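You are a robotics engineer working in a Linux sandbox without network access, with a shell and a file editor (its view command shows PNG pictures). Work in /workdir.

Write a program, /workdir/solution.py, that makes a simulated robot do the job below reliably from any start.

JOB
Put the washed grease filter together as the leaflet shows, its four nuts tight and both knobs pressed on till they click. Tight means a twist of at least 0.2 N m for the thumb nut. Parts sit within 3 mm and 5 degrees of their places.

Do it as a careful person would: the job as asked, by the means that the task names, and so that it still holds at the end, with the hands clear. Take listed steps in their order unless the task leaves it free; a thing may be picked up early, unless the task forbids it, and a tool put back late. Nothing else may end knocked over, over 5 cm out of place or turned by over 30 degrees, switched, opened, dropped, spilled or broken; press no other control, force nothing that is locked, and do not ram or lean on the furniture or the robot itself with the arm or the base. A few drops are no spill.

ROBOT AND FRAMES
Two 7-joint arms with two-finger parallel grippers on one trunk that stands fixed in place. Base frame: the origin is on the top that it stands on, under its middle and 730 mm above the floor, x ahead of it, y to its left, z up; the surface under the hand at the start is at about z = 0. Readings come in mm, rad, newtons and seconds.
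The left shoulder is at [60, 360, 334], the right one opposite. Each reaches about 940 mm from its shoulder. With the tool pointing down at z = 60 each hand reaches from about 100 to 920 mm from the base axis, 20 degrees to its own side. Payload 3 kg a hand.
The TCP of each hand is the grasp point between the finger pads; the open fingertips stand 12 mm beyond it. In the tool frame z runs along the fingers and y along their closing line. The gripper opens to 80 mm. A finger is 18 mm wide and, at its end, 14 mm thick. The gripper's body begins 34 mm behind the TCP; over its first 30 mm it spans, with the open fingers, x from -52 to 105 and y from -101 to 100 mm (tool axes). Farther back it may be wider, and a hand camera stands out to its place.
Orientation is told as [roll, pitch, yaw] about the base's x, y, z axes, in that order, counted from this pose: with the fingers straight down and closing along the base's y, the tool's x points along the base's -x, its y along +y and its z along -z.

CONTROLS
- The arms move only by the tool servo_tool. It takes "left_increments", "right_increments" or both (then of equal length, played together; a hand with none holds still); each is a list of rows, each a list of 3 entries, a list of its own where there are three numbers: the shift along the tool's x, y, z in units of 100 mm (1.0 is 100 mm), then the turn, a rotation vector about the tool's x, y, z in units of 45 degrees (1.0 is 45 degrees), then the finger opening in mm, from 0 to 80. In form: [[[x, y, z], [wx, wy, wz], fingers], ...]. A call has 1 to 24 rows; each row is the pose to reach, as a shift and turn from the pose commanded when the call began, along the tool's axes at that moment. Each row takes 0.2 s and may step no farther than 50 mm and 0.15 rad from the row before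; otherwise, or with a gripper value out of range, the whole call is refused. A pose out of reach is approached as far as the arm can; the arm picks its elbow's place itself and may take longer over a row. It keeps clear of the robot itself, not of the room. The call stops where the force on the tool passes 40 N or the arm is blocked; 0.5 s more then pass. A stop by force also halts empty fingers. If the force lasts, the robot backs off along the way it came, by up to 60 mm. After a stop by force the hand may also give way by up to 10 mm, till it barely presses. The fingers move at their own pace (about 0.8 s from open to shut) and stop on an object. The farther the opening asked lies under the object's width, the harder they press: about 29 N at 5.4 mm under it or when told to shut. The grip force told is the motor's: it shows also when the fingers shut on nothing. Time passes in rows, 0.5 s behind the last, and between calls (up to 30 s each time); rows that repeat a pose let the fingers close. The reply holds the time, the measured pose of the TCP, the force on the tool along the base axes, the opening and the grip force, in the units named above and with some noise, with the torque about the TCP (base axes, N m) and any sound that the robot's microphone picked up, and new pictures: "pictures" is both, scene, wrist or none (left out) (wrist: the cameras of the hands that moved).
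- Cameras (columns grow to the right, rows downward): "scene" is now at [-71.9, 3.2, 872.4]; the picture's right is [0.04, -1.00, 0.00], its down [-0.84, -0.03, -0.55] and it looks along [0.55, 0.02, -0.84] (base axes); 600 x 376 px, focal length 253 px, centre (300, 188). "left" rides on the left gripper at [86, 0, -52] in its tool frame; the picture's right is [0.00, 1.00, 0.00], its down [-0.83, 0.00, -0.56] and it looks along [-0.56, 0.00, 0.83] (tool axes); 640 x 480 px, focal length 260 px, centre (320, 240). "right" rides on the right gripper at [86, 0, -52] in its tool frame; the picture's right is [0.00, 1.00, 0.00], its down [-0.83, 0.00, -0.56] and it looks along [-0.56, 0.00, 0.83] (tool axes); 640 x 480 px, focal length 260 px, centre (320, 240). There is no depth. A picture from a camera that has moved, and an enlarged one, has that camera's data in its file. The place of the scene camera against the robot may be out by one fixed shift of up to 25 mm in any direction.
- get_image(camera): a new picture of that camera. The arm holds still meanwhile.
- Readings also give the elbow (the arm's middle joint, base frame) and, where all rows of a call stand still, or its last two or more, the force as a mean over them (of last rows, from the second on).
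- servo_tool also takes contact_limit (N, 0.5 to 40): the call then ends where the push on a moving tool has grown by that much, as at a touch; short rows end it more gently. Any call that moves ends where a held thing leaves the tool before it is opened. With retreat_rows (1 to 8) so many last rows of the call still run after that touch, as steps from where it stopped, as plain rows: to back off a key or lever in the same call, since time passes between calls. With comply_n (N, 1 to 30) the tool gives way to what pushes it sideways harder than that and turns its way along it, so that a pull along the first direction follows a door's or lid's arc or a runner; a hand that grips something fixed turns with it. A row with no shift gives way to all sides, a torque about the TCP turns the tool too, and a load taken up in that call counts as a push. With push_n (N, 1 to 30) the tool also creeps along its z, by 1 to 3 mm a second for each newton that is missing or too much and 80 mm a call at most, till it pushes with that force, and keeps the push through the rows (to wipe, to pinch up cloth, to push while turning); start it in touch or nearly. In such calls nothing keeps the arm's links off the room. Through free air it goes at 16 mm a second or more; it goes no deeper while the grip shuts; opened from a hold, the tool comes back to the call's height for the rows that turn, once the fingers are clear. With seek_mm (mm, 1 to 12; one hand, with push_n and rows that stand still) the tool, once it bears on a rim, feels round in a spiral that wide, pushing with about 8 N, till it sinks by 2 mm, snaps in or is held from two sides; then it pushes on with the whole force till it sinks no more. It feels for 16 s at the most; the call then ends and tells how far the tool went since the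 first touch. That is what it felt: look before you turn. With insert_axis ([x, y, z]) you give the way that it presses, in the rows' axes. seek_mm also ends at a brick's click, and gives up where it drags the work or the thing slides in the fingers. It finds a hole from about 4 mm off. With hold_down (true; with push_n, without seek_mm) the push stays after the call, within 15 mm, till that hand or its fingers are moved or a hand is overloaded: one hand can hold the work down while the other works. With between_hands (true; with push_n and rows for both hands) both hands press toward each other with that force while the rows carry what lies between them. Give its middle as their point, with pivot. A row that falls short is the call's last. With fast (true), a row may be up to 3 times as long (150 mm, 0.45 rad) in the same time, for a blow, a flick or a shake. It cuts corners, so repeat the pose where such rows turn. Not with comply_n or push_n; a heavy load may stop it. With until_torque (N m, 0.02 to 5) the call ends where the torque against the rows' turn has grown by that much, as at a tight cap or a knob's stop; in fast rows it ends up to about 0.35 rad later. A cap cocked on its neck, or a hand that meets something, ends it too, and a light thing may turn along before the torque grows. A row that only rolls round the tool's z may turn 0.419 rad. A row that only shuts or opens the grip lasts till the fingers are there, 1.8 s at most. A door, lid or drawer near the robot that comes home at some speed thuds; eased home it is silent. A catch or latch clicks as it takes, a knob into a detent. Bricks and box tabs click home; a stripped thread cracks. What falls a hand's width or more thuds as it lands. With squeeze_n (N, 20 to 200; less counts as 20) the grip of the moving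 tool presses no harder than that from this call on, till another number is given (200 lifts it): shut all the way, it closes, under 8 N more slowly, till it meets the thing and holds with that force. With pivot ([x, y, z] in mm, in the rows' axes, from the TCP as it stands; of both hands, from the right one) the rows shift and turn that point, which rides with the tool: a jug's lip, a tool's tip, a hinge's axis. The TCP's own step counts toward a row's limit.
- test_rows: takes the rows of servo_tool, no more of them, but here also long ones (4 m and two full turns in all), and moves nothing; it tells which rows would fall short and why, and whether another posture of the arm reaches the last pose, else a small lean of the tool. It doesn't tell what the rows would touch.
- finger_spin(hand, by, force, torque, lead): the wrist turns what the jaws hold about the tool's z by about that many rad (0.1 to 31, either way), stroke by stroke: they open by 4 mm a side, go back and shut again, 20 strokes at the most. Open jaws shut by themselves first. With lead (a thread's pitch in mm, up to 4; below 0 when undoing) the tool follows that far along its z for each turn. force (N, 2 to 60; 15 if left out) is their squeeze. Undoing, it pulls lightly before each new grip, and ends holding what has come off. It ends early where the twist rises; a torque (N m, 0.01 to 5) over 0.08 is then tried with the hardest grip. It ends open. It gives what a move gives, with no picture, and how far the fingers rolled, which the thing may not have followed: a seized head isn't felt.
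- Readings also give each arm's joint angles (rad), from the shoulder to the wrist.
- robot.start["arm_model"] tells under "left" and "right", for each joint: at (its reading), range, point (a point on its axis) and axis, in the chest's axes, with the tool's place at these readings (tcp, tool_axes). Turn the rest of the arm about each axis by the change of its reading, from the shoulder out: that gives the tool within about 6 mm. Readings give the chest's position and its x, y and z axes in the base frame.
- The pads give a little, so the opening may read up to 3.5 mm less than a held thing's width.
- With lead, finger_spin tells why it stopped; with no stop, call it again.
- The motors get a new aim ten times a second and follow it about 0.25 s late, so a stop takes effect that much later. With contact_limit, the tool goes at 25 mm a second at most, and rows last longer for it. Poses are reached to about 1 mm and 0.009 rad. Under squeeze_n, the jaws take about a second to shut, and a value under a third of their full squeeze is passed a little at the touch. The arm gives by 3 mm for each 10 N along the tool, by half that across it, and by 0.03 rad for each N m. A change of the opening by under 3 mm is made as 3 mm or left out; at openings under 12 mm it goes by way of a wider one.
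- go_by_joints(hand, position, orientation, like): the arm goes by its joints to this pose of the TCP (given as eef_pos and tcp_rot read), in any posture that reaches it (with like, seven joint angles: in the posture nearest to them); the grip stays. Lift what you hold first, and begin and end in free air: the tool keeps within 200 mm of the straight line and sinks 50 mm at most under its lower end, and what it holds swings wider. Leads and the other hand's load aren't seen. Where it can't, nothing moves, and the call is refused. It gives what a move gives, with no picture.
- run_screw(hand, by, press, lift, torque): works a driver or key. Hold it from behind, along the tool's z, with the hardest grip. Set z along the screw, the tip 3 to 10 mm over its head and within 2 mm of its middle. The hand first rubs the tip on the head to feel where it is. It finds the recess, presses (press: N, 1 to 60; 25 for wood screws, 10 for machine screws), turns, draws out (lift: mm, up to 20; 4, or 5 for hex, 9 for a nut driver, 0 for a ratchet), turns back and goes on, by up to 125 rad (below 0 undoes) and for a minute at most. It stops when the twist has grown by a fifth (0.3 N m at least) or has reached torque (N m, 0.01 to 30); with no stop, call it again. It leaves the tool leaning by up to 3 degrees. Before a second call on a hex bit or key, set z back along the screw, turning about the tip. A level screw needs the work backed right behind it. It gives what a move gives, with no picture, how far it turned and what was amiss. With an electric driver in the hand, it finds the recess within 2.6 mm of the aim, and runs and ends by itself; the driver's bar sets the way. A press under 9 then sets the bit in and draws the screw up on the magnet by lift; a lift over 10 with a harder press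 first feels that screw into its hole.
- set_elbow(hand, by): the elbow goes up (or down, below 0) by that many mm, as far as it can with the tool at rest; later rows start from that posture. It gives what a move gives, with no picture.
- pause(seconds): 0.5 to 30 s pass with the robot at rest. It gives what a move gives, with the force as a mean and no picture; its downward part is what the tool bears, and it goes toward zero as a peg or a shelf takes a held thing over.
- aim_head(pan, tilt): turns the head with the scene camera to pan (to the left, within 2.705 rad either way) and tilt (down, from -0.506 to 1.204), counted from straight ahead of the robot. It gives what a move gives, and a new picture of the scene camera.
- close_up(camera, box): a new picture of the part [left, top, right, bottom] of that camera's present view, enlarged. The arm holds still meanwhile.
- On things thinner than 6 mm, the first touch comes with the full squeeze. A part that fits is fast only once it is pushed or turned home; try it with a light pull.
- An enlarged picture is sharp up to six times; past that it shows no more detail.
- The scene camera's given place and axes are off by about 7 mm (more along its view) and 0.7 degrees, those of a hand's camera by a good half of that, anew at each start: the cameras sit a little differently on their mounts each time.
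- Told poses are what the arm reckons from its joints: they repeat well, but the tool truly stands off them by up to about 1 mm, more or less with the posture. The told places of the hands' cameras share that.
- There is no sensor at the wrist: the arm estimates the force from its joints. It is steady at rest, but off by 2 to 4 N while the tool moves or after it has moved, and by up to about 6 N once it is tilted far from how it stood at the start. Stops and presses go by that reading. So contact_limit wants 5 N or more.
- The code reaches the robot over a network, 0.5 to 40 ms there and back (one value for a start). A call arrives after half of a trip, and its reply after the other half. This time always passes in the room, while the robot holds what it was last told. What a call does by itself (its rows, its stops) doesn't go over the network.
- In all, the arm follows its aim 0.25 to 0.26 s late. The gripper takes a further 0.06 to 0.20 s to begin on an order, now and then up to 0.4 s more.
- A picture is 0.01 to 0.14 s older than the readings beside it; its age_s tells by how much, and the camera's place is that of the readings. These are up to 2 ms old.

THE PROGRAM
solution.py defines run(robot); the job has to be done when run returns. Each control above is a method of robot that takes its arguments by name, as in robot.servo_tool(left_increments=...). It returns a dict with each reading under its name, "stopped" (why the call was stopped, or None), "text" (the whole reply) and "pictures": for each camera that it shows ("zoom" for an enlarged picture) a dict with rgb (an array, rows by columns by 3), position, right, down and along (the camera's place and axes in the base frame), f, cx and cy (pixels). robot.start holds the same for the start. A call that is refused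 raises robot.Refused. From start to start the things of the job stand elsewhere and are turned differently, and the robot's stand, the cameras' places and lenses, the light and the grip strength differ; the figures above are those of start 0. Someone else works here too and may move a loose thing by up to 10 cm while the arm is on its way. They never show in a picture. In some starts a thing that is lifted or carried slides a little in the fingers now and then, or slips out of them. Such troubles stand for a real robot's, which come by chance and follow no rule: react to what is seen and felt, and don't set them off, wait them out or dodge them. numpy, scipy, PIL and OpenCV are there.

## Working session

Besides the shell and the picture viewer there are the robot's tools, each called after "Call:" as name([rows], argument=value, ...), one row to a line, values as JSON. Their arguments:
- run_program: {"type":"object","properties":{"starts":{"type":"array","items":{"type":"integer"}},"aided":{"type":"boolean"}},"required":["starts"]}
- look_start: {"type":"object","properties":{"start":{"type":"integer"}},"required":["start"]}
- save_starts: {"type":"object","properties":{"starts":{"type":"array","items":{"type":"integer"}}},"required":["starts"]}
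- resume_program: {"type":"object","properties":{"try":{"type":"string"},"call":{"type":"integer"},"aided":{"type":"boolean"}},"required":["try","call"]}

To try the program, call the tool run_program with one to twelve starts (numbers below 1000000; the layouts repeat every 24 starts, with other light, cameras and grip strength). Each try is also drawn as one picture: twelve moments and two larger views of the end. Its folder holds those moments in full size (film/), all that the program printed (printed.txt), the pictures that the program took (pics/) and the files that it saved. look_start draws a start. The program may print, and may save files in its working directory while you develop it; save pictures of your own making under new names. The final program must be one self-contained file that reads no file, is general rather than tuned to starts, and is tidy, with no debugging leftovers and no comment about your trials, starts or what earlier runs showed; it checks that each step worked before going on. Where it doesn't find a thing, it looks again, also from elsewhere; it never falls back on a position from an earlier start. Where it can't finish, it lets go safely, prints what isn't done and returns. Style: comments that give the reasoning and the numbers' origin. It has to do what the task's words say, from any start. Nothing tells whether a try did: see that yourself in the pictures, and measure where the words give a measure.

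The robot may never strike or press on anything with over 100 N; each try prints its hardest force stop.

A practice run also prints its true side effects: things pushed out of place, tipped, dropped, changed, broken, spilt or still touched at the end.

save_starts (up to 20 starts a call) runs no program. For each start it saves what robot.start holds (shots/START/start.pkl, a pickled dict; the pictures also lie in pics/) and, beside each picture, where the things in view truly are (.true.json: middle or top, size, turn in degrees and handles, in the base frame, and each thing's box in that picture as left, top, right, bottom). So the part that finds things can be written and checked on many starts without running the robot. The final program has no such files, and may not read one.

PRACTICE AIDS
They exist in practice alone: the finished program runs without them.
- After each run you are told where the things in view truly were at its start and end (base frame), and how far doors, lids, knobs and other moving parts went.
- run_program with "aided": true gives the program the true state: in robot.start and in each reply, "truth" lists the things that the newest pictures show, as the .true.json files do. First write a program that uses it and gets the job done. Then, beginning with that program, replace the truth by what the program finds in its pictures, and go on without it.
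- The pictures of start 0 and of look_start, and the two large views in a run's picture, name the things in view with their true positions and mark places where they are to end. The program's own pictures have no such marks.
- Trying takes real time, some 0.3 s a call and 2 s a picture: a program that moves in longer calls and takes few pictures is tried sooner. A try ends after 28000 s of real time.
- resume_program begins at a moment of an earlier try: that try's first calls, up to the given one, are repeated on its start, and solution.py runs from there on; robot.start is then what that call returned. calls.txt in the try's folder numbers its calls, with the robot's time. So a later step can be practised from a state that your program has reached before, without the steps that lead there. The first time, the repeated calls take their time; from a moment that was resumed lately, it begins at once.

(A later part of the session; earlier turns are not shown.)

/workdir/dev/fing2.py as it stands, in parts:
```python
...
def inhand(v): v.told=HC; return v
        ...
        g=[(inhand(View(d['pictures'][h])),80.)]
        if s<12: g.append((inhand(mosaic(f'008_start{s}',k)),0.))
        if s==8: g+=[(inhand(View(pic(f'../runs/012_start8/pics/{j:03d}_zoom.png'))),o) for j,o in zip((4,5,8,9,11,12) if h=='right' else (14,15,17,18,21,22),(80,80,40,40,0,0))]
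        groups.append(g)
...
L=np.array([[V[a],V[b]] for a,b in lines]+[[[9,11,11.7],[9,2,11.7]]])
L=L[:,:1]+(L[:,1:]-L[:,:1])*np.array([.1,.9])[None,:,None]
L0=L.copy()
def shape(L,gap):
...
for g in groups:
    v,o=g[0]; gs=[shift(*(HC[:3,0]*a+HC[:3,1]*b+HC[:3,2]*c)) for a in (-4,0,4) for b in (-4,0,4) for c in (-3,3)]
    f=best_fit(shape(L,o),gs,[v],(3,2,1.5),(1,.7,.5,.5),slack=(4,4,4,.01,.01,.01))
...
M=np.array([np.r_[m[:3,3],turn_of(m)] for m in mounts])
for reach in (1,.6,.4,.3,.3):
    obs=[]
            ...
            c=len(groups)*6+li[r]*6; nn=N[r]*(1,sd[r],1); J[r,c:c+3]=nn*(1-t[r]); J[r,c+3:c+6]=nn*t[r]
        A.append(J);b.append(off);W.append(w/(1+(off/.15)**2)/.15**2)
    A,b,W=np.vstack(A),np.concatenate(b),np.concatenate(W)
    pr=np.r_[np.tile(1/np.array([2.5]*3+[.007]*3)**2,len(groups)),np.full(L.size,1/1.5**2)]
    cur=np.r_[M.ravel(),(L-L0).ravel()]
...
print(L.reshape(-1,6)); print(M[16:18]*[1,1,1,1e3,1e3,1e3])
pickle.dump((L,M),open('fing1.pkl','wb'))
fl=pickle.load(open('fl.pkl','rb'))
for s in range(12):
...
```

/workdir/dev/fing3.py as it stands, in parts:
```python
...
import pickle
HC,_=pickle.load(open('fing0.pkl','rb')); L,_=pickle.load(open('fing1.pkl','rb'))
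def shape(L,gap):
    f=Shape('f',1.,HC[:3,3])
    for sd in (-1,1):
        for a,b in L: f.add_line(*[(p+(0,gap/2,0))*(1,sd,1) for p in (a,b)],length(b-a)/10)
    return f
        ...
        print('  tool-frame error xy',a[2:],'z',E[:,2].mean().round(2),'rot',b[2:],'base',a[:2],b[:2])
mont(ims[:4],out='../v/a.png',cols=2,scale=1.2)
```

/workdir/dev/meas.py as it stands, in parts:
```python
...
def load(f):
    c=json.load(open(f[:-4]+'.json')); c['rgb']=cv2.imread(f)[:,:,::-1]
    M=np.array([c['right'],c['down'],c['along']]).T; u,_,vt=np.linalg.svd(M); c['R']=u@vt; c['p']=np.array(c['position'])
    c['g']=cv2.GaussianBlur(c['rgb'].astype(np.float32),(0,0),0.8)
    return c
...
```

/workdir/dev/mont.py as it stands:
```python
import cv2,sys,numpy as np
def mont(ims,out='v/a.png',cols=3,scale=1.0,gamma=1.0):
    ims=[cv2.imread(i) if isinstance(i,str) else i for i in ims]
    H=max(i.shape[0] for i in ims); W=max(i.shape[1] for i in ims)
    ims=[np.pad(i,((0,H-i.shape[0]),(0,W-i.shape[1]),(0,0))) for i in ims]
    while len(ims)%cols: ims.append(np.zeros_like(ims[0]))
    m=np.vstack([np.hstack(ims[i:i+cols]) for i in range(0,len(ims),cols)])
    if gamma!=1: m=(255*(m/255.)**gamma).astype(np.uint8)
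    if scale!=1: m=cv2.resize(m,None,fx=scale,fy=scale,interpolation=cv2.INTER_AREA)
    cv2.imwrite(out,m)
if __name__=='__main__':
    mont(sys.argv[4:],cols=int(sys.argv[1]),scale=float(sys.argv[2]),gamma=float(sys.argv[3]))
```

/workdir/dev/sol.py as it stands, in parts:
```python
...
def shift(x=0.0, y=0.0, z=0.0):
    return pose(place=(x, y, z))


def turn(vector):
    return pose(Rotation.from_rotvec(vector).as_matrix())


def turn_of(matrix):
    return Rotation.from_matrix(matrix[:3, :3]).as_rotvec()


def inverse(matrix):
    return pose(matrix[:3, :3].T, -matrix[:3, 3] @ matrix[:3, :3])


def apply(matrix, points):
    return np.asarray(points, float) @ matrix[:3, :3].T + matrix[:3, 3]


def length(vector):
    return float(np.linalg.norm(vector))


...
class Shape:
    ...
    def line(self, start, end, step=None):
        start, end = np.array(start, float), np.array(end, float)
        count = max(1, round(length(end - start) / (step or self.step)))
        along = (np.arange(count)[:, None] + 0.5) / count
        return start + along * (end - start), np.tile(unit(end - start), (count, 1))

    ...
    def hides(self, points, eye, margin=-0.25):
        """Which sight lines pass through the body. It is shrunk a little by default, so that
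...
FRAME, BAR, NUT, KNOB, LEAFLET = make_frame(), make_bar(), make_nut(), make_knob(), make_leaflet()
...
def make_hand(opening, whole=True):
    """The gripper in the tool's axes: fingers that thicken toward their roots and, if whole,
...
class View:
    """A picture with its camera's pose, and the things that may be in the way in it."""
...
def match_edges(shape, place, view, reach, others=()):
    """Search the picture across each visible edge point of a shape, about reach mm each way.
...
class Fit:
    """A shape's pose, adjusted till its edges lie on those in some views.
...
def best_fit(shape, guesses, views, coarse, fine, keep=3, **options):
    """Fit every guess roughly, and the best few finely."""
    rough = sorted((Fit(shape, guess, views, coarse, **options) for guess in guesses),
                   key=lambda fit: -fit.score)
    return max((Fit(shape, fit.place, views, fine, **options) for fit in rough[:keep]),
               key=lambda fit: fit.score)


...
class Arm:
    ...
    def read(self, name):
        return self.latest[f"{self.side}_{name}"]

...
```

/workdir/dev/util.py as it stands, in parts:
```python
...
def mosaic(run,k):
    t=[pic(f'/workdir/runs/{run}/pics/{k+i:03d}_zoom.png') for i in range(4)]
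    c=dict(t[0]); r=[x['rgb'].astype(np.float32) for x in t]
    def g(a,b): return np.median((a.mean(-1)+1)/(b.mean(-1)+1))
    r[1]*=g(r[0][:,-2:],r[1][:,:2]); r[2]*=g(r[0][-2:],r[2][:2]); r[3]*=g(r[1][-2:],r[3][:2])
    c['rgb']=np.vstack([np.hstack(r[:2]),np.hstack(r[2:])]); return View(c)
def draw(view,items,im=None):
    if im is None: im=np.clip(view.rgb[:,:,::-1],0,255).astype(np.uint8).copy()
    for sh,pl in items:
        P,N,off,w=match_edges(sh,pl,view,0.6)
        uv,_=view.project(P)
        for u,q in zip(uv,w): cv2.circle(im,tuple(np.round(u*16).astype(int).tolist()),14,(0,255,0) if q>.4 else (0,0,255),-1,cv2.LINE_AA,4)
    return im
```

View /workdir/v/a.png

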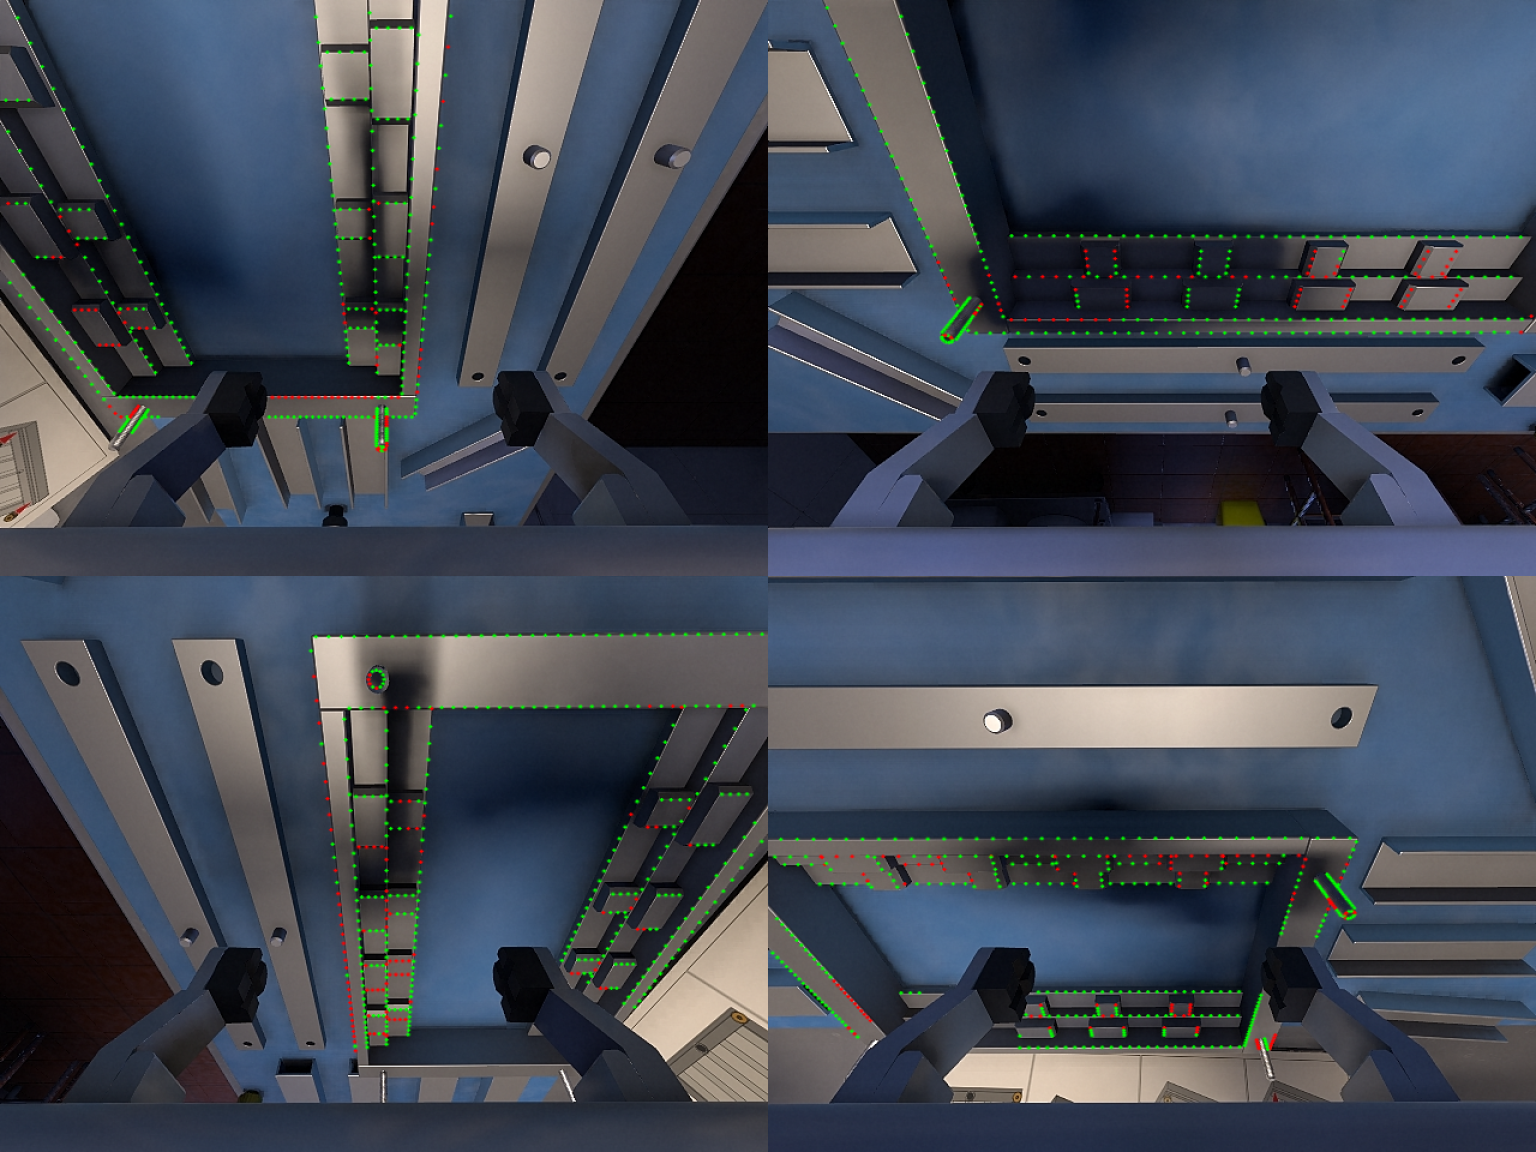

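```bash
cd /workdir/dev && python3 - <<'E'
s=open('fing2.py').read()
s=s.replace("        if s<12: g.append((inhand(mosaic(f'008_start{s}',k)),0.))\n","""        if s in (1,2,5): g+=[(inhand(View(x[4])),x[2]) for x in pickle.load(open(f'../runs/013_start{s}/cal.pkl','rb'))[2] if x[0]==h and x[1]=='f']\n""")
s=s.replace("(4,5,8,9,11,12) if h=='right' else (14,15,17,18,21,22),(80,80,40,40,0,0)","(4,5,8,9) if h=='right' else (14,15,17,18),(80,80,40,40)")
s=s.replace("L0=L.copy()","L=pickle.load(open('fing1.pkl','rb'))[0]; L0=L.copy()")
s=s.replace("(1,.6,.4,.3,.3)","(1.5,1.5,1,1,.6,.4,.3,.3)").replace("off/.15)**2)","off/(reach/2))**2)").replace("1/1.5**2","1/3**2").replace("open('fing1.pkl','wb')","open('fing2.pkl','wb')")
s=s[:s.index("fl=pickle")]
open('fing2b.py','w').write(s)
E
python3 fing2b.py | tail -14; sed -i 's/fing1.pkl/fing2.pkl/' fing3.py; python3 fing3.py | grep -v '^     '
```

```text
 0.3 0.04462576480568658 [ 0.1  -0.23 -0.19  0.09 -0.04  0.5 ] [2.3  2.22 3.47 4.56 5.85 5.05]

 0.3 0.042921409900688066 [ 0.1  -0.24 -0.19  0.09 -0.06  0.5 ] [2.3  2.22 3.47 4.61 5.71 5.  ]
[[  8.4    9.52  10.11   8.73   9.46  -2.08]
 [  9.23  14.12   8.83   9.31  14.21  -2.65]
 [  9.43  15.11  -6.02  10.5   22.62 -18.97]
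 [  8.86   7.82  -6.17  10.03  15.43 -19.38]
 [ 10.53  25.17 -21.61  10.53  25.28 -29.1 ]
 [ 10.32  11.59 -22.75  10.24  11.52 -29.71]
 [  9.16   7.29  -6.16   8.9    0.68  -5.99]
 [ -8.9    6.31  -6.    -8.84   0.61  -5.86]
 [  7.99  10.16  10.26   6.74   3.21  11.06]]
[[  0.04  -2.89  -1.57  -4.25  -0.02   2.65]
 [  3.52   4.63   5.04  10.59 -25.72  18.14]]
1 right 0.85 [ 1.31  3.83 -7.07] [9.79 1.2  1.59]
  tool-frame error xy [ 0.1  -0.19] z 0.06 rot [2.66 6.43] base [-0.32  0.14] [-1.12  2.5 ]
1 left 0.91 [ 1.84  1.28 -0.73] [ 5.77  4.32 -1.41]
  tool-frame error xy [-0.11 -0.05] z -0.19 rot [1.97 5.15] base [-0.47 -0.84] [-0.94  2.4 ]
2 right 0.87 [1.26 1.95 3.75] [-4.17 -2.04 -7.64]
  tool-frame error xy [0.48 0.04] z 0.22 rot [1.75 8.  ] base [-0.41  0.55] [-0.41  2.32]
2 left 0.88 [-0.39  0.73  0.43] [ 0.75 -1.45  6.34]
  tool-frame error xy [ 0.35 -0.1 ] z 0.07 rot [-4.15  9.58] base [ 0.37 -0.06] [2.69 1.46]
5 right 0.9 [ 1.37 -2.93 -1.84] [0.71 1.21 6.59]
  tool-frame error xy [-0.15 -0.12] z 0.01 rot [-0.65  2.58] base [0.51 0.46] [ 1.32 -0.02]
5 left 0.9 [-2.66  0.31 -2.91] [ 4.55 -4.74 -1.45]
  tool-frame error xy [-0.17 -0.21] z -0.58 rot [-4.25  4.48] base [ 0.39 -0.1 ] [0.32 2.33]
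```

```bash
cd /workdir/dev && sed -i 's/for a in (-4,0,4) for b in (-4,0,4) for c in (-3,3)/for a in (-6,-3,0,3,6) for b in (-6,-2,2,6) for c in (-6,0,6)/; s/open(.fing1.pkl.,.rb.)/open("fing2.pkl","rb")/' fing2b.py && python3 fing2b.py | sed -n '1p;16,40p' && cat > fr1.py <<'E'
from util import *
import pickle
exec(open('fing3.py').read().split("ims=[]")[0])
views=[]
for s in (1,2,5):
    c,yaw,out=pickle.load(open(f'../runs/013_start{s}/cal.pkl','rb'))
    for side in ('right','left'):
        o=[x for x in out if x[0]==side]
        vs=[View(x[4]) for x in o if x[1]=='f' and x[2]>70]
        for v in vs: v.told=HC
        gs=[shift(*(HC[:3,0]*a+HC[:3,1]*b+HC[:3,2]*d)) for a in (-4,0,4) for b in (-4,0,4) for d in (-3,3)]
        f=best_fit(shape(L,80),gs,vs,(3,2,1.5),(1,.7,.5,.3,.3),slack=(4,4,4,.01,.01,.01)); m=inverse(HC)@inverse(f.place)@HC
        G=shift(c[0],c[1],8.2)@turn(np.radians(yaw)*Z)
        for x in o:
            if x[1]=='y':
                v=View(x[4],m,[(make_hand(80,False),x[3])]); views.append((v,Fit(FRAME,G,[v],(3,2,1.5,1,1,.7,.5,.5),slack=(5,5,.3,.002,.002,.03)).place))
pickle.dump(views,open('frv.pkl','wb'))
from collections import defaultdict
D=defaultdict(list)
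for v,G in views:
    P,N,off,w=match_edges(FRAME,G,v,1.5); p=apply(inverse(G),P); n=N@G[:3,:3]
    for q,nn,o,ww in zip(p,n,off,w):
        i=np.argmin(np.linalg.norm(FRAME.points-q,axis=1)); t=FRAME.tangents[i]
        if q[2]>32.5 or length(FRAME.points[i]-q)>.01: continue
        if abs(t[0])>.9: D['b',round(abs(q[1]),1),round(q[2],1)].append((nn[1]*np.sign(q[1]),nn[2],o,ww))
        elif q[2]>30: D['a',round(abs(q[0]),1),32].append((nn[0]*np.sign(q[0]),nn[2],o,ww))
        else:
            u=(q[0])%56-28; D['t',round(abs(u),1),round(q[2],1)].append((nn[0]*np.sign(u),nn[2],o,ww))
import matplotlib; matplotlib.use('Agg'); import matplotlib.pyplot as plt
fig,ax=plt.subplots(2,4,figsize=(18,9))
for a,(k,d) in zip(ax.ravel(),D.items()):
    d=np.array(d); d[:,:3]*=np.where(d[:,:1]<0,-1,1); a.scatter(np.degrees(np.arctan2(d[:,1],d[:,0])),d[:,2],c=d[:,3],s=4); a.set_title(str(k)); a.grid(); a.set_ylim(-2,2)
plt.tight_layout(); plt.savefig('../v/a.png',dpi=85)
E
python3 fr1.py
```

```text
0.9 0.9 0.91 0.92 0.88 0.9 0.91 0.91 0.9 0.85 0.91 0.92 0.89 0.91 0.86 0.87 0.9 0.92 0.87 0.89 0.89 0.92 0.92 0.91 0.92 0.91 0.87 0.91 0.92 0.88 0.85 0.92 0.91 0.91 0.91 0.88 0.91 0.9 0.89 0.87 0.88 0.88 0.9 0.87 0.93 0.91 0.86 0.9 
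 0.3 0.04151359894604444 [ 0.08 -0.06 -0.06  0.02  0.49  0.24] [2.27 2.24 3.62 4.42 4.32 4.36]
[[  8.24   9.53  10.11   8.6    9.44  -2.08]
 [  9.05  14.13   8.83   9.15  14.21  -2.65]
 [  9.22  15.14  -6.02  10.29  22.64 -18.97]
 [  8.65   7.86  -6.17   9.86  15.43 -19.4 ]
 [ 10.35  25.19 -21.61  10.41  25.24 -29.1 ]
 [ 10.18  11.59 -22.75  10.09  11.52 -29.71]
 [  8.68   7.31  -6.01   8.48   0.69  -5.86]
 [ -9.51   6.31  -5.8   -9.5    0.61  -5.65]
 [  7.06  10.34  10.81   6.09   3.33  11.41]]
[[ 0.04 -2.71 -1.53 -3.82 -0.04  2.67]
 [ 2.25  5.34  8.74 -1.26  1.5   5.27]]Traceback (most recent call last):
  File "/workdir/dev/fr1.py", line 29, in <module>
    import matplotlib; matplotlib.use('Agg'); import matplotlib.pyplot as plt
    ^^^^^^^^^^^^^^^^^
ModuleNotFoundError: No module named 'matplotlib'
```

View /workdir/v/a.png

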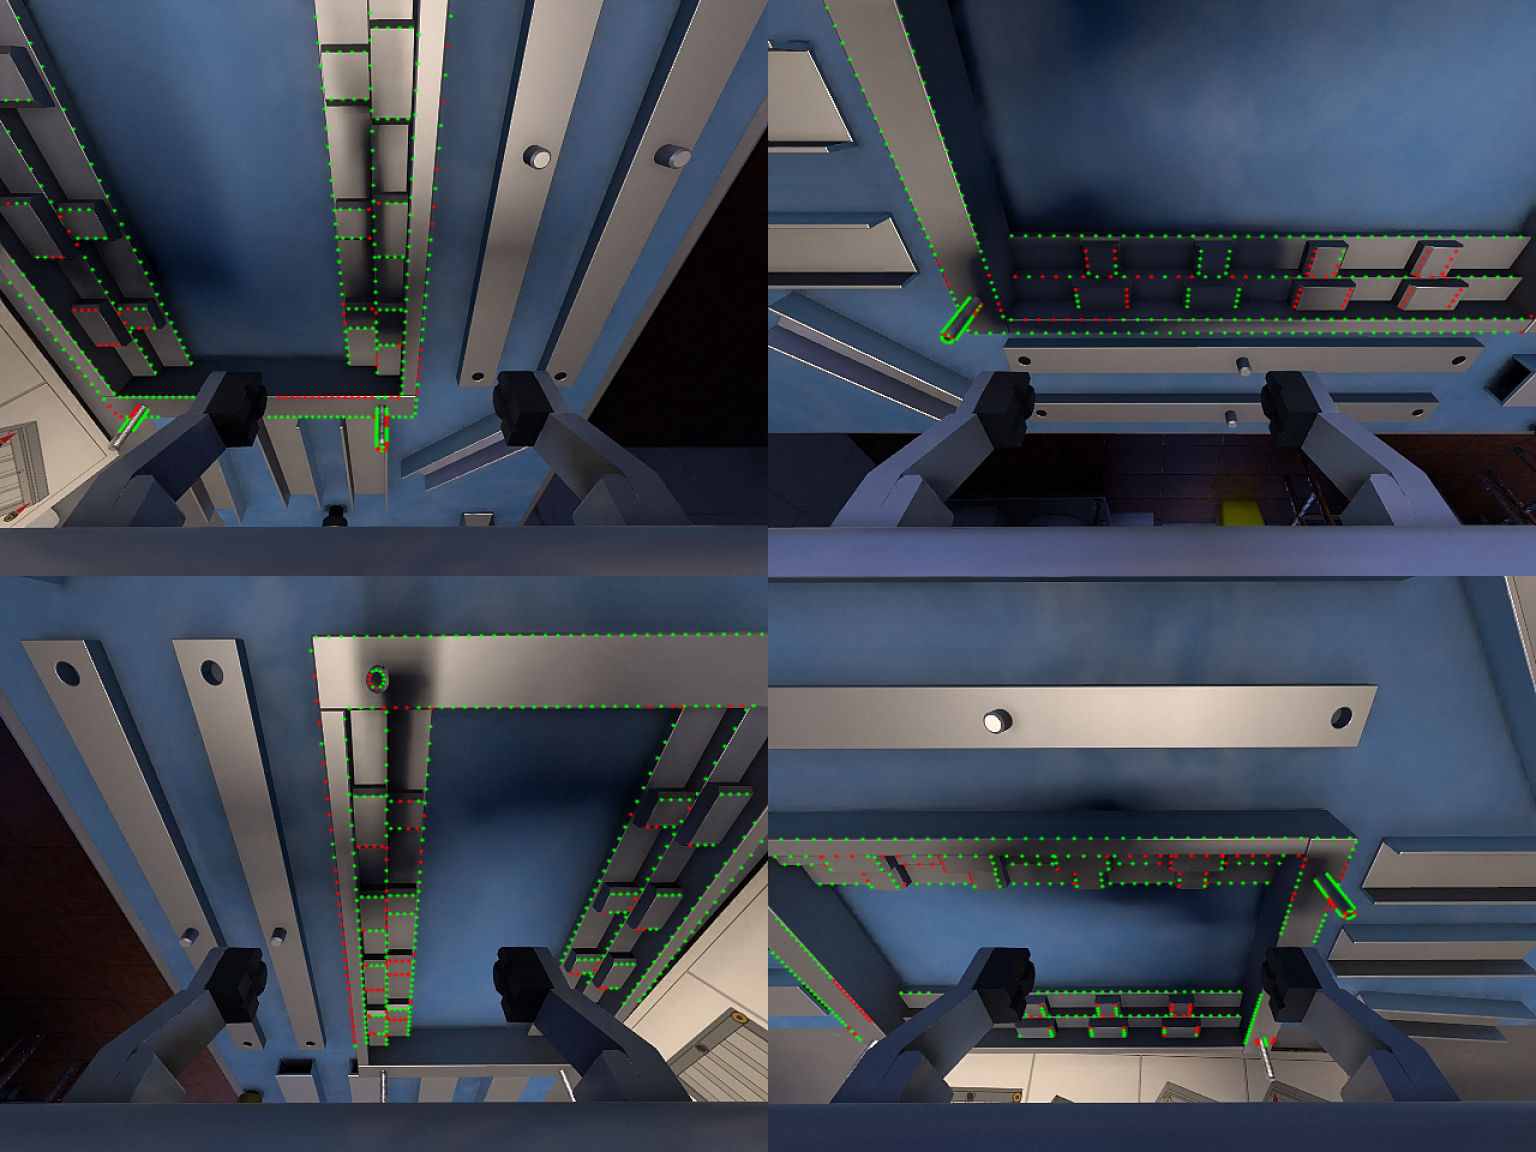

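```bash
cd /workdir/dev && cat > fr2.py <<'E'
from util import *
import pickle
from collections import defaultdict
views=pickle.load(open('frv.pkl','rb'))
P0=FRAME.points.copy(); cls=[];dirs=[]
for q,t in zip(P0,FRAME.tangents):
    if q[2]>32.5: k=('stud',);d=0*X
    elif abs(t[0])>.9: k=('b',round(abs(q[1]),1),round(q[2],1)); d=Y*np.sign(q[1])
    elif q[2]>30: k=('a',round(abs(q[0]),1),32); d=X*np.sign(q[0])
    else: u=q[0]%56-28; k=('t',round(abs(u),1),round(q[2],1)); d=X*np.sign(u)
    cls.append(k);dirs.append(d)
keys=list(dict.fromkeys(cls)); ci=np.array([keys.index(k) for k in cls]); dirs=np.array(dirs); C=np.zeros((len(keys),2))
Gs=[g for v,g in views]; G0=[g.copy() for g in Gs]
box0=FRAME.boxes.copy(); FRAME.boxes[:,1,2]-=.8
for reach in (2,2,1.5,1.5,1,1,.7,.7):
    FRAME.points=P0+dirs*C[ci,:1]+Z*C[ci,1:]
    n=len(views)*6+C.size; H=np.zeros((n,n)); g=np.zeros(n); D=defaultdict(list)
    for k,(v,_) in enumerate(views):
        G=Gs[k]; P,N,off,w=match_edges(FRAME,G,v,reach); p=apply(inverse(G),P); nn=N@G[:3,:3]
        J=np.zeros((len(P),n)); J[:,k*6:k*6+6]=np.c_[nn,np.cross(p,nn)]
        for r,q in enumerate(p):
            d=np.linalg.norm(FRAME.points-q,axis=1); i=d.argmin()
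            if d[i]<.01:
                c=len(views)*6+2*ci[i]; J[r,c]=nn[r]@dirs[i]; J[r,c+1]=nn[r,2]; D[keys[ci[i]]].append((J[r,c],J[r,c+1],off[r],w[r]))
        W=w/(1+(2.5*off/reach)**2); H+=(J.T*W)@J; g+=(J.T*W)@off
    pr=np.r_[np.tile(1/np.array([5,5,1,.004,.004,.03])**2,len(views)),np.full(C.size,1/2.**2)]
    for j,k in enumerate(keys):
        if k==('a',152,32): pr[len(views)*6+2*j+1]=1e4
    cur=np.r_[np.concatenate([np.r_[(inverse(a)@b)[:3,3],turn_of(inverse(a)@b)] for a,b in zip(G0,Gs)]),C.ravel()]
    st=np.linalg.solve(H+np.diag(pr),g-pr*cur)
    for k in range(len(views)): Gs[k]=Gs[k]@shift(*st[k*6:k*6+3])@turn(st[k*6+3:k*6+6])
    C+=st[len(views)*6:].reshape(-1,2)
for k,c in zip(keys,C): print(k,c)
print(np.array([np.r_[g[2,3],turn_of(g@inverse(g0))*1e3] for g,g0 in zip(Gs,G0)]).T)
ims=[]
for k,d in D.items():
    im=np.full((300,400,3),255,np.uint8); d=np.array(d); d[:,:3]*=np.where(d[:,:1]<0,-1,1)
    for y in (50,150,250): cv2.line(im,(0,y),(400,y),(200,200,200))
    for a,b,o,w in d: cv2.circle(im,(int(200+np.degrees(np.arctan2(b,a))*2.2),int(150-o*100)),1,(int(255*(1-w)),)*3,-1)
    cv2.putText(im,str(tuple(float(x) if not isinstance(x,str) else x for x in k)),(5,20),0,.6,(0,0,200)); ims.append(im)
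mont(ims,out='../v/a.png',cols=3)
E
python3 fr2.py
```

```text
('a', np.float64(132.0), 32) [-0.72 -0.81]
('a', np.float64(152.0), 32) [-0.36  0.  ]
('b', np.float64(95.0), np.float64(32.0)) [ 0.15 -1.12]
('b', np.float64(52.0), np.float64(8.0)) [ 0.44 -1.01]
('b', np.float64(71.0), np.float64(16.0)) [ 0.19 -0.75]
('b', np.float64(86.0), np.float64(32.0)) [0. 0.]
('t', np.float64(7.0), np.float64(16.0)) [-0.03  0.1 ]
('t', np.float64(12.6), np.float64(24.0)) [-0.13  0.31]
('stud',) [ 0.   -0.31]
[[ 8.62  8.3   8.12  8.83  8.36  8.05  8.03  8.78  8.55  8.78  8.42  8.62  8.73  8.17  7.84  8.12  8.56  8.56  8.04  8.44  8.37  8.1   7.39  8.21]
 [-0.08 -0.57  0.23  0.19  0.73 -1.64 -0.95 -2.37  0.39  0.18 -0.22 -0.47 -0.61  0.79  0.15  0.09 -0.99 -0.49 -0.18 -1.01  0.97  0.27 -0.69 -0.77]
 [ 0.86  0.91  0.41  1.18 -0.3  -0.32  0.94  1.1   1.15 -0.27 -0.62  0.37 -0.5  -0.04 -0.89  1.37  1.39 -0.98  0.12  0.02  0.9   0.65  0.6   1.29]
 [ 3.23  0.33 -0.07  1.   -1.63 -2.64  0.7   2.41  3.54  2.76  0.42 -1.46 -2.11 -1.82  0.6   0.2   3.06  2.56  0.37 -2.15 -0.25  1.15  0.32  1.69]]
```

View /workdir/v/a.png

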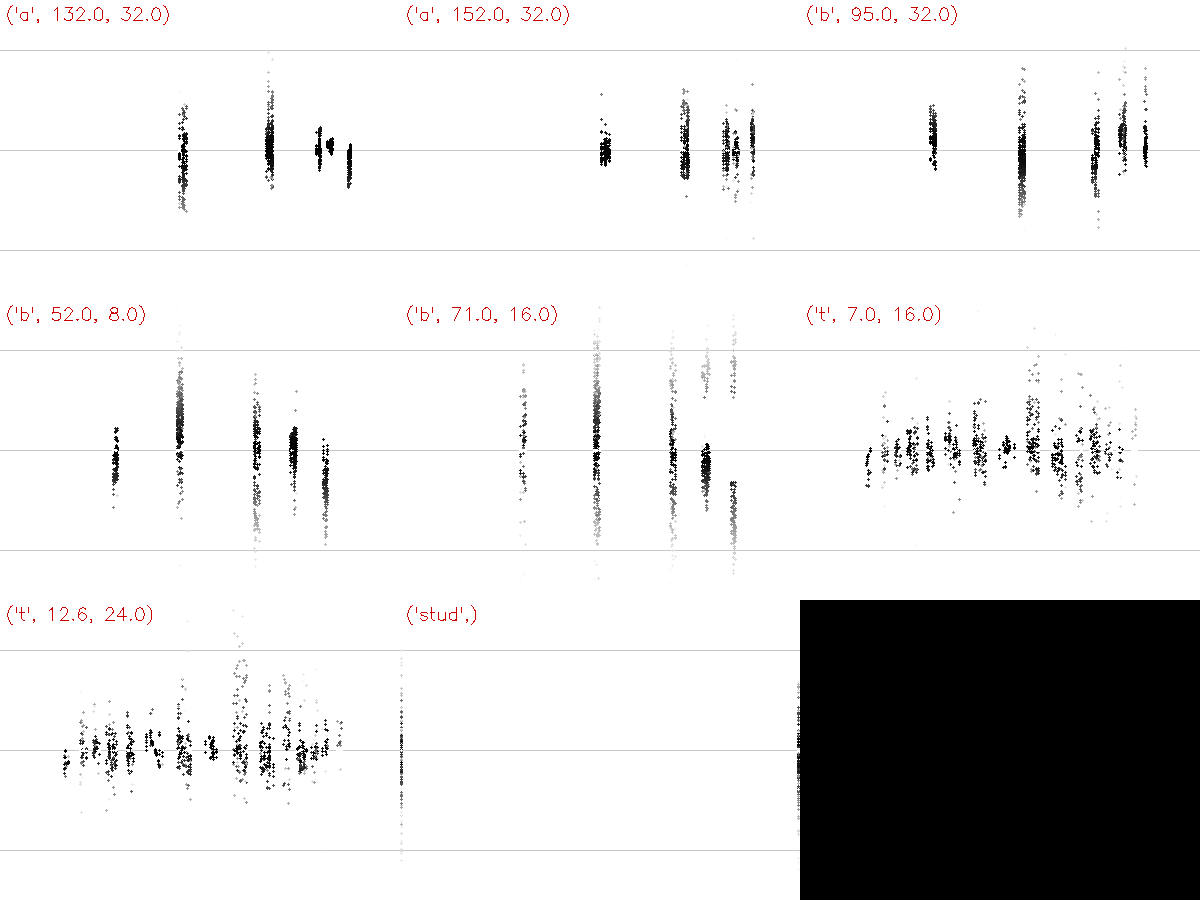

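```bash
cd /workdir/dev && python3 - <<'E'
from util import *
import pickle
v,G=pickle.load(open('frv.pkl','rb'))[1]
m=(np.abs(FRAME.points[:,1])==86)&(FRAME.points[:,2]==32); print(m.sum(), FRAME.points[m][:3])
print(FRAME.hides(FRAME.points[m],apply(inverse(G),v.eye)).mean())
P,N,off,w=match_edges(FRAME,G,v,1.5); p=apply(inverse(G),P); k=(abs(abs(p[:,1])-86)<.01)&(abs(p[:,2]-32)<.01); print(k.sum(),off[k],w[k])
im=draw(v,[(FRAME,G)]); im0=np.clip(v.rgb[:,:,::-1],0,255).astype(np.uint8)
mont([cv2.resize(i[170:300,170:480],None,fx=5,fy=5,interpolation=cv2.INTER_CUBIC) for i in (im,im0)],out='../v/a.png',cols=1,gamma=.7)
E
```

```text
76 [[-128.53  -86.     32.  ]
 [-121.58  -86.     32.  ]
 [-114.63  -86.     32.  ]]
0.0
38 [-0.84  0.56  0.52  0.56  0.55  0.63  0.68  0.69  0.69  0.67  0.67 -0.68 -0.65 -0.59 -0.58 -0.55 -0.5  -0.5  -0.37 -0.06 -0.07 -0.06 -0.05 -0.05 -0.05 -0.04
 -0.03 -0.03 -0.02 -0.03 -0.04 -0.05 -0.03 -0.03 -0.03  0.   -0.03 -0.02] [0.7  0.86 0.88 0.86 0.87 0.83 0.8  0.79 0.8  0.81 0.81 0.81 0.82 0.85 0.86 0.87 0.89 0.89 0.93 0.99 0.99 1.   1.   1.   1.   1.   1.   1.   1.   1.   1.
 1.   1.   1.   1.   1.   1.   0.9 ]
```

View /workdir/v/a.png

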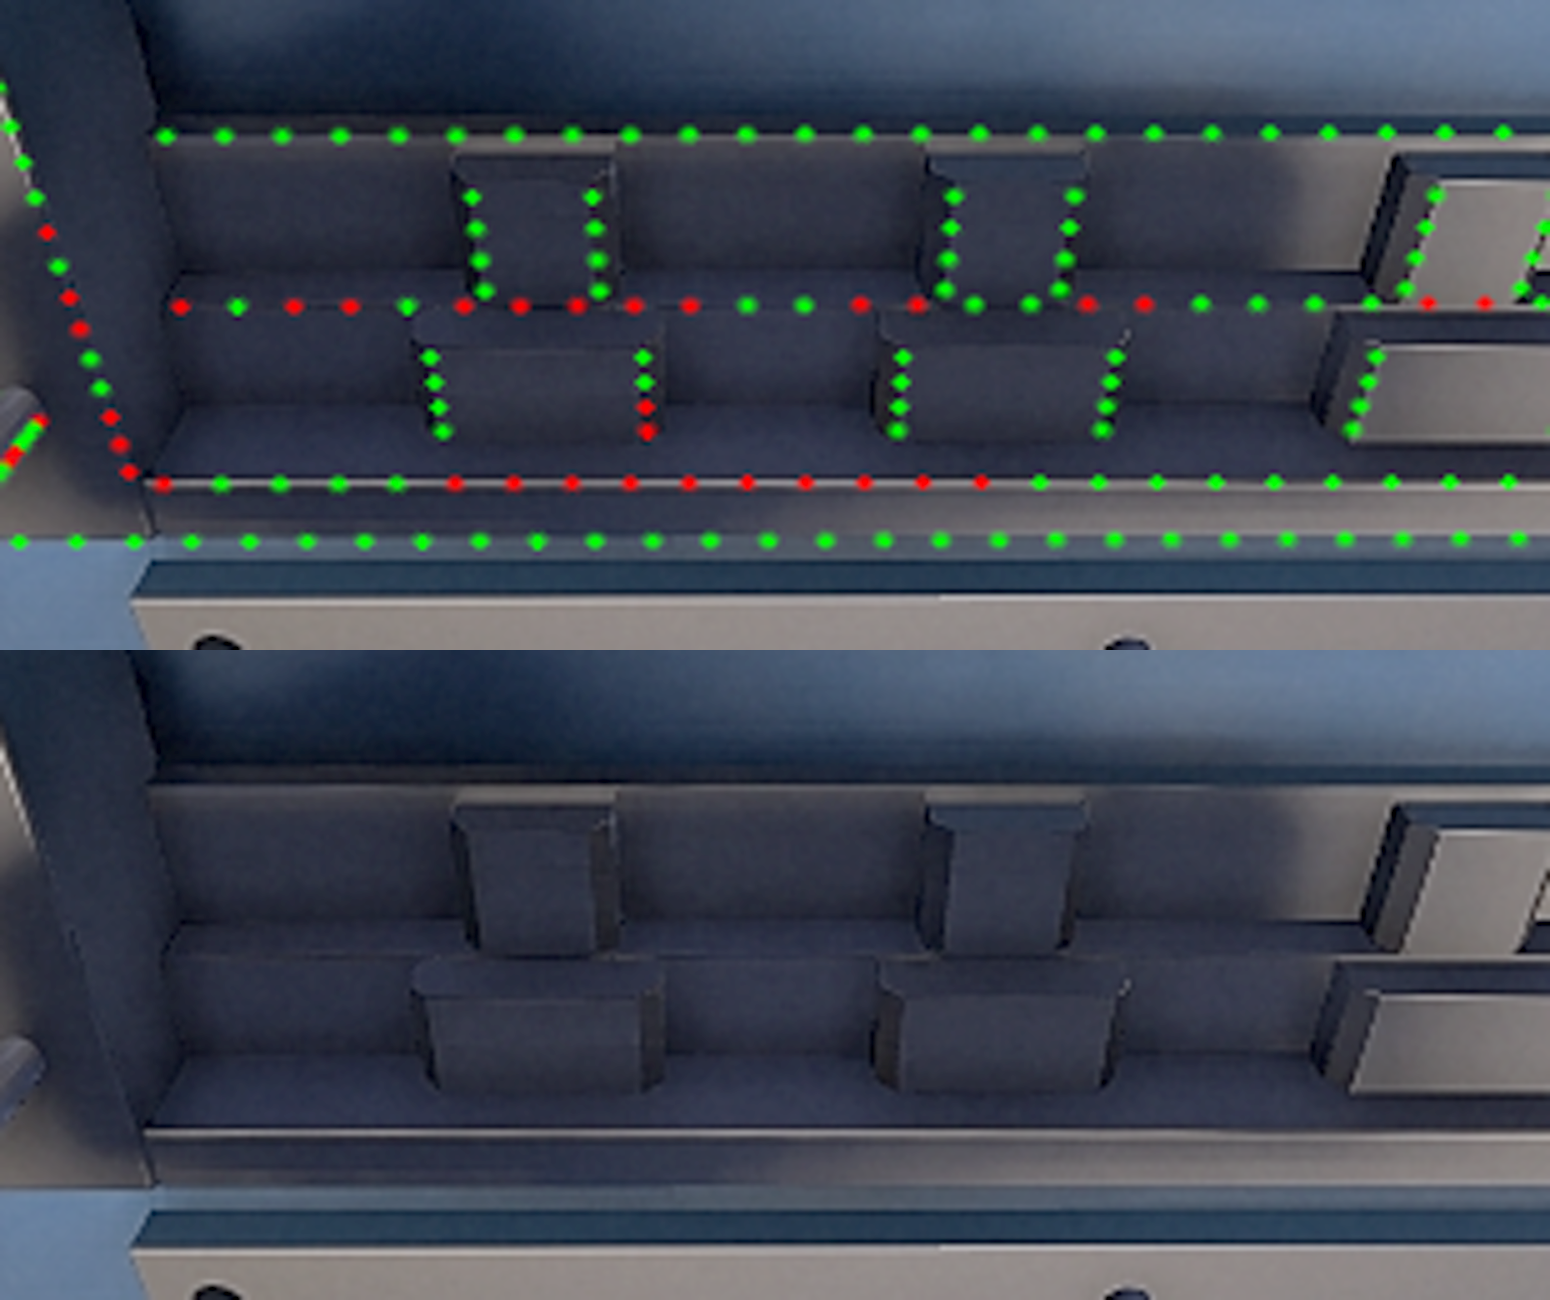

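```bash
cd /workdir/dev && sed -i "s/^    pr=np.r_/    print(reach,{k[:2]:len(d) for k,d in D.items() if k[0]=='b'},C[5])\n    pr=np.r_/; s/if k==('a',152,32): pr.*/pass/" fr2.py && python3 fr2.py | sed 's/np.float64//g' | cut -c1-200; grep -n "86" ../src/20_shapes.py
```

```text
2 {('b', (95.0)): 1191, ('b', (52.0)): 1237, ('b', (71.0)): 1144, ('b', (86.0)): 1114} [0. 0.]
2 {('b', (95.0)): 1193, ('b', (52.0)): 1232, ('b', (71.0)): 1144, ('b', (86.0)): 1118} [ 0.31 -0.71]
1.5 {('b', (95.0)): 1195, ('b', (52.0)): 1229, ('b', (71.0)): 1144, ('b', (86.0)): 1118} [ 0.5 -1. ]
1.5 {('b', (95.0)): 1195, ('b', (52.0)): 1229, ('b', (71.0)): 1146} [ 0.6  -1.13]
1 {('b', (95.0)): 1195, ('b', (52.0)): 1229, ('b', (71.0)): 1147, ('b', (86.0)): 1116} [0. 0.]
1 {('b', (95.0)): 1195, ('b', (52.0)): 1229, ('b', (71.0)): 1147, ('b', (86.0)): 1117} [ 0.3  -0.73]
0.7 {('b', (95.0)): 1195, ('b', (52.0)): 1229, ('b', (71.0)): 1148} [ 0.51 -1.07]
0.7 {('b', (95.0)): 1195, ('b', (52.0)): 1231, ('b', (71.0)): 1148, ('b', (86.0)): 1116} [0. 0.]
('a', (132.0), 32) [-0.82 -0.31]
('a', (152.0), 32) [-0.57  0.63]
('b', (95.0), (32.0)) [ 0.08 -0.7 ]
('b', (52.0), (8.0)) [ 0.51 -0.83]
('b', (71.0), (16.0)) [ 0.41 -0.83]
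('b', (86.0), (32.0)) [ 0.18 -0.58]
('t', (7.0), (16.0)) [-0.04  0.5 ]
('t', (12.6), (24.0)) [-0.14  0.71]
('stud',) [0.   0.13]
[[ 8.38  7.98  7.89  8.44  8.08  7.74  7.78  8.36  8.31  8.45  8.18  8.19  8.47  7.86  7.59  7.7   8.32  8.23  7.79  8.03  8.08  7.76  7.14  7.78]
 [ 0.87 -0.55 -0.39 -0.25  0.07 -1.81  0.13 -2.17  1.39  0.04 -1.51 -0.61 -1.38  0.82  1.33  0.22  0.2  -0.46 -1.48 -1.26 -0.13  0.22  0.56 -0.75]
 [ 1.54  1.33  0.26  1.08  0.58  0.55  0.81  0.68  1.81  0.11 -0.64  0.03  0.31  1.1  -1.13  1.    1.98 -0.17 -0.06  0.08  1.1   1.16  0.55  0.87]
 [ 2.68 -0.63 -0.32  1.35 -1.16 -2.06  1.12  1.95  3.02  2.09  0.41 -1.2  -1.58 -0.67  0.96 -0.03  2.42  1.67  0.13 -2.12 -0.1   1.49  0.26  1.43]]
103:        frame.add_line((132 * side, -86, RIM), (132 * side, 86, RIM), 4.0)
106:        for inner, top in ((52, LOWER_LEDGE), (71, UPPER_LEDGE), (86, RIM)):
111:                                             (12.6, 71.5, 86, UPPER_LEDGE)):
```

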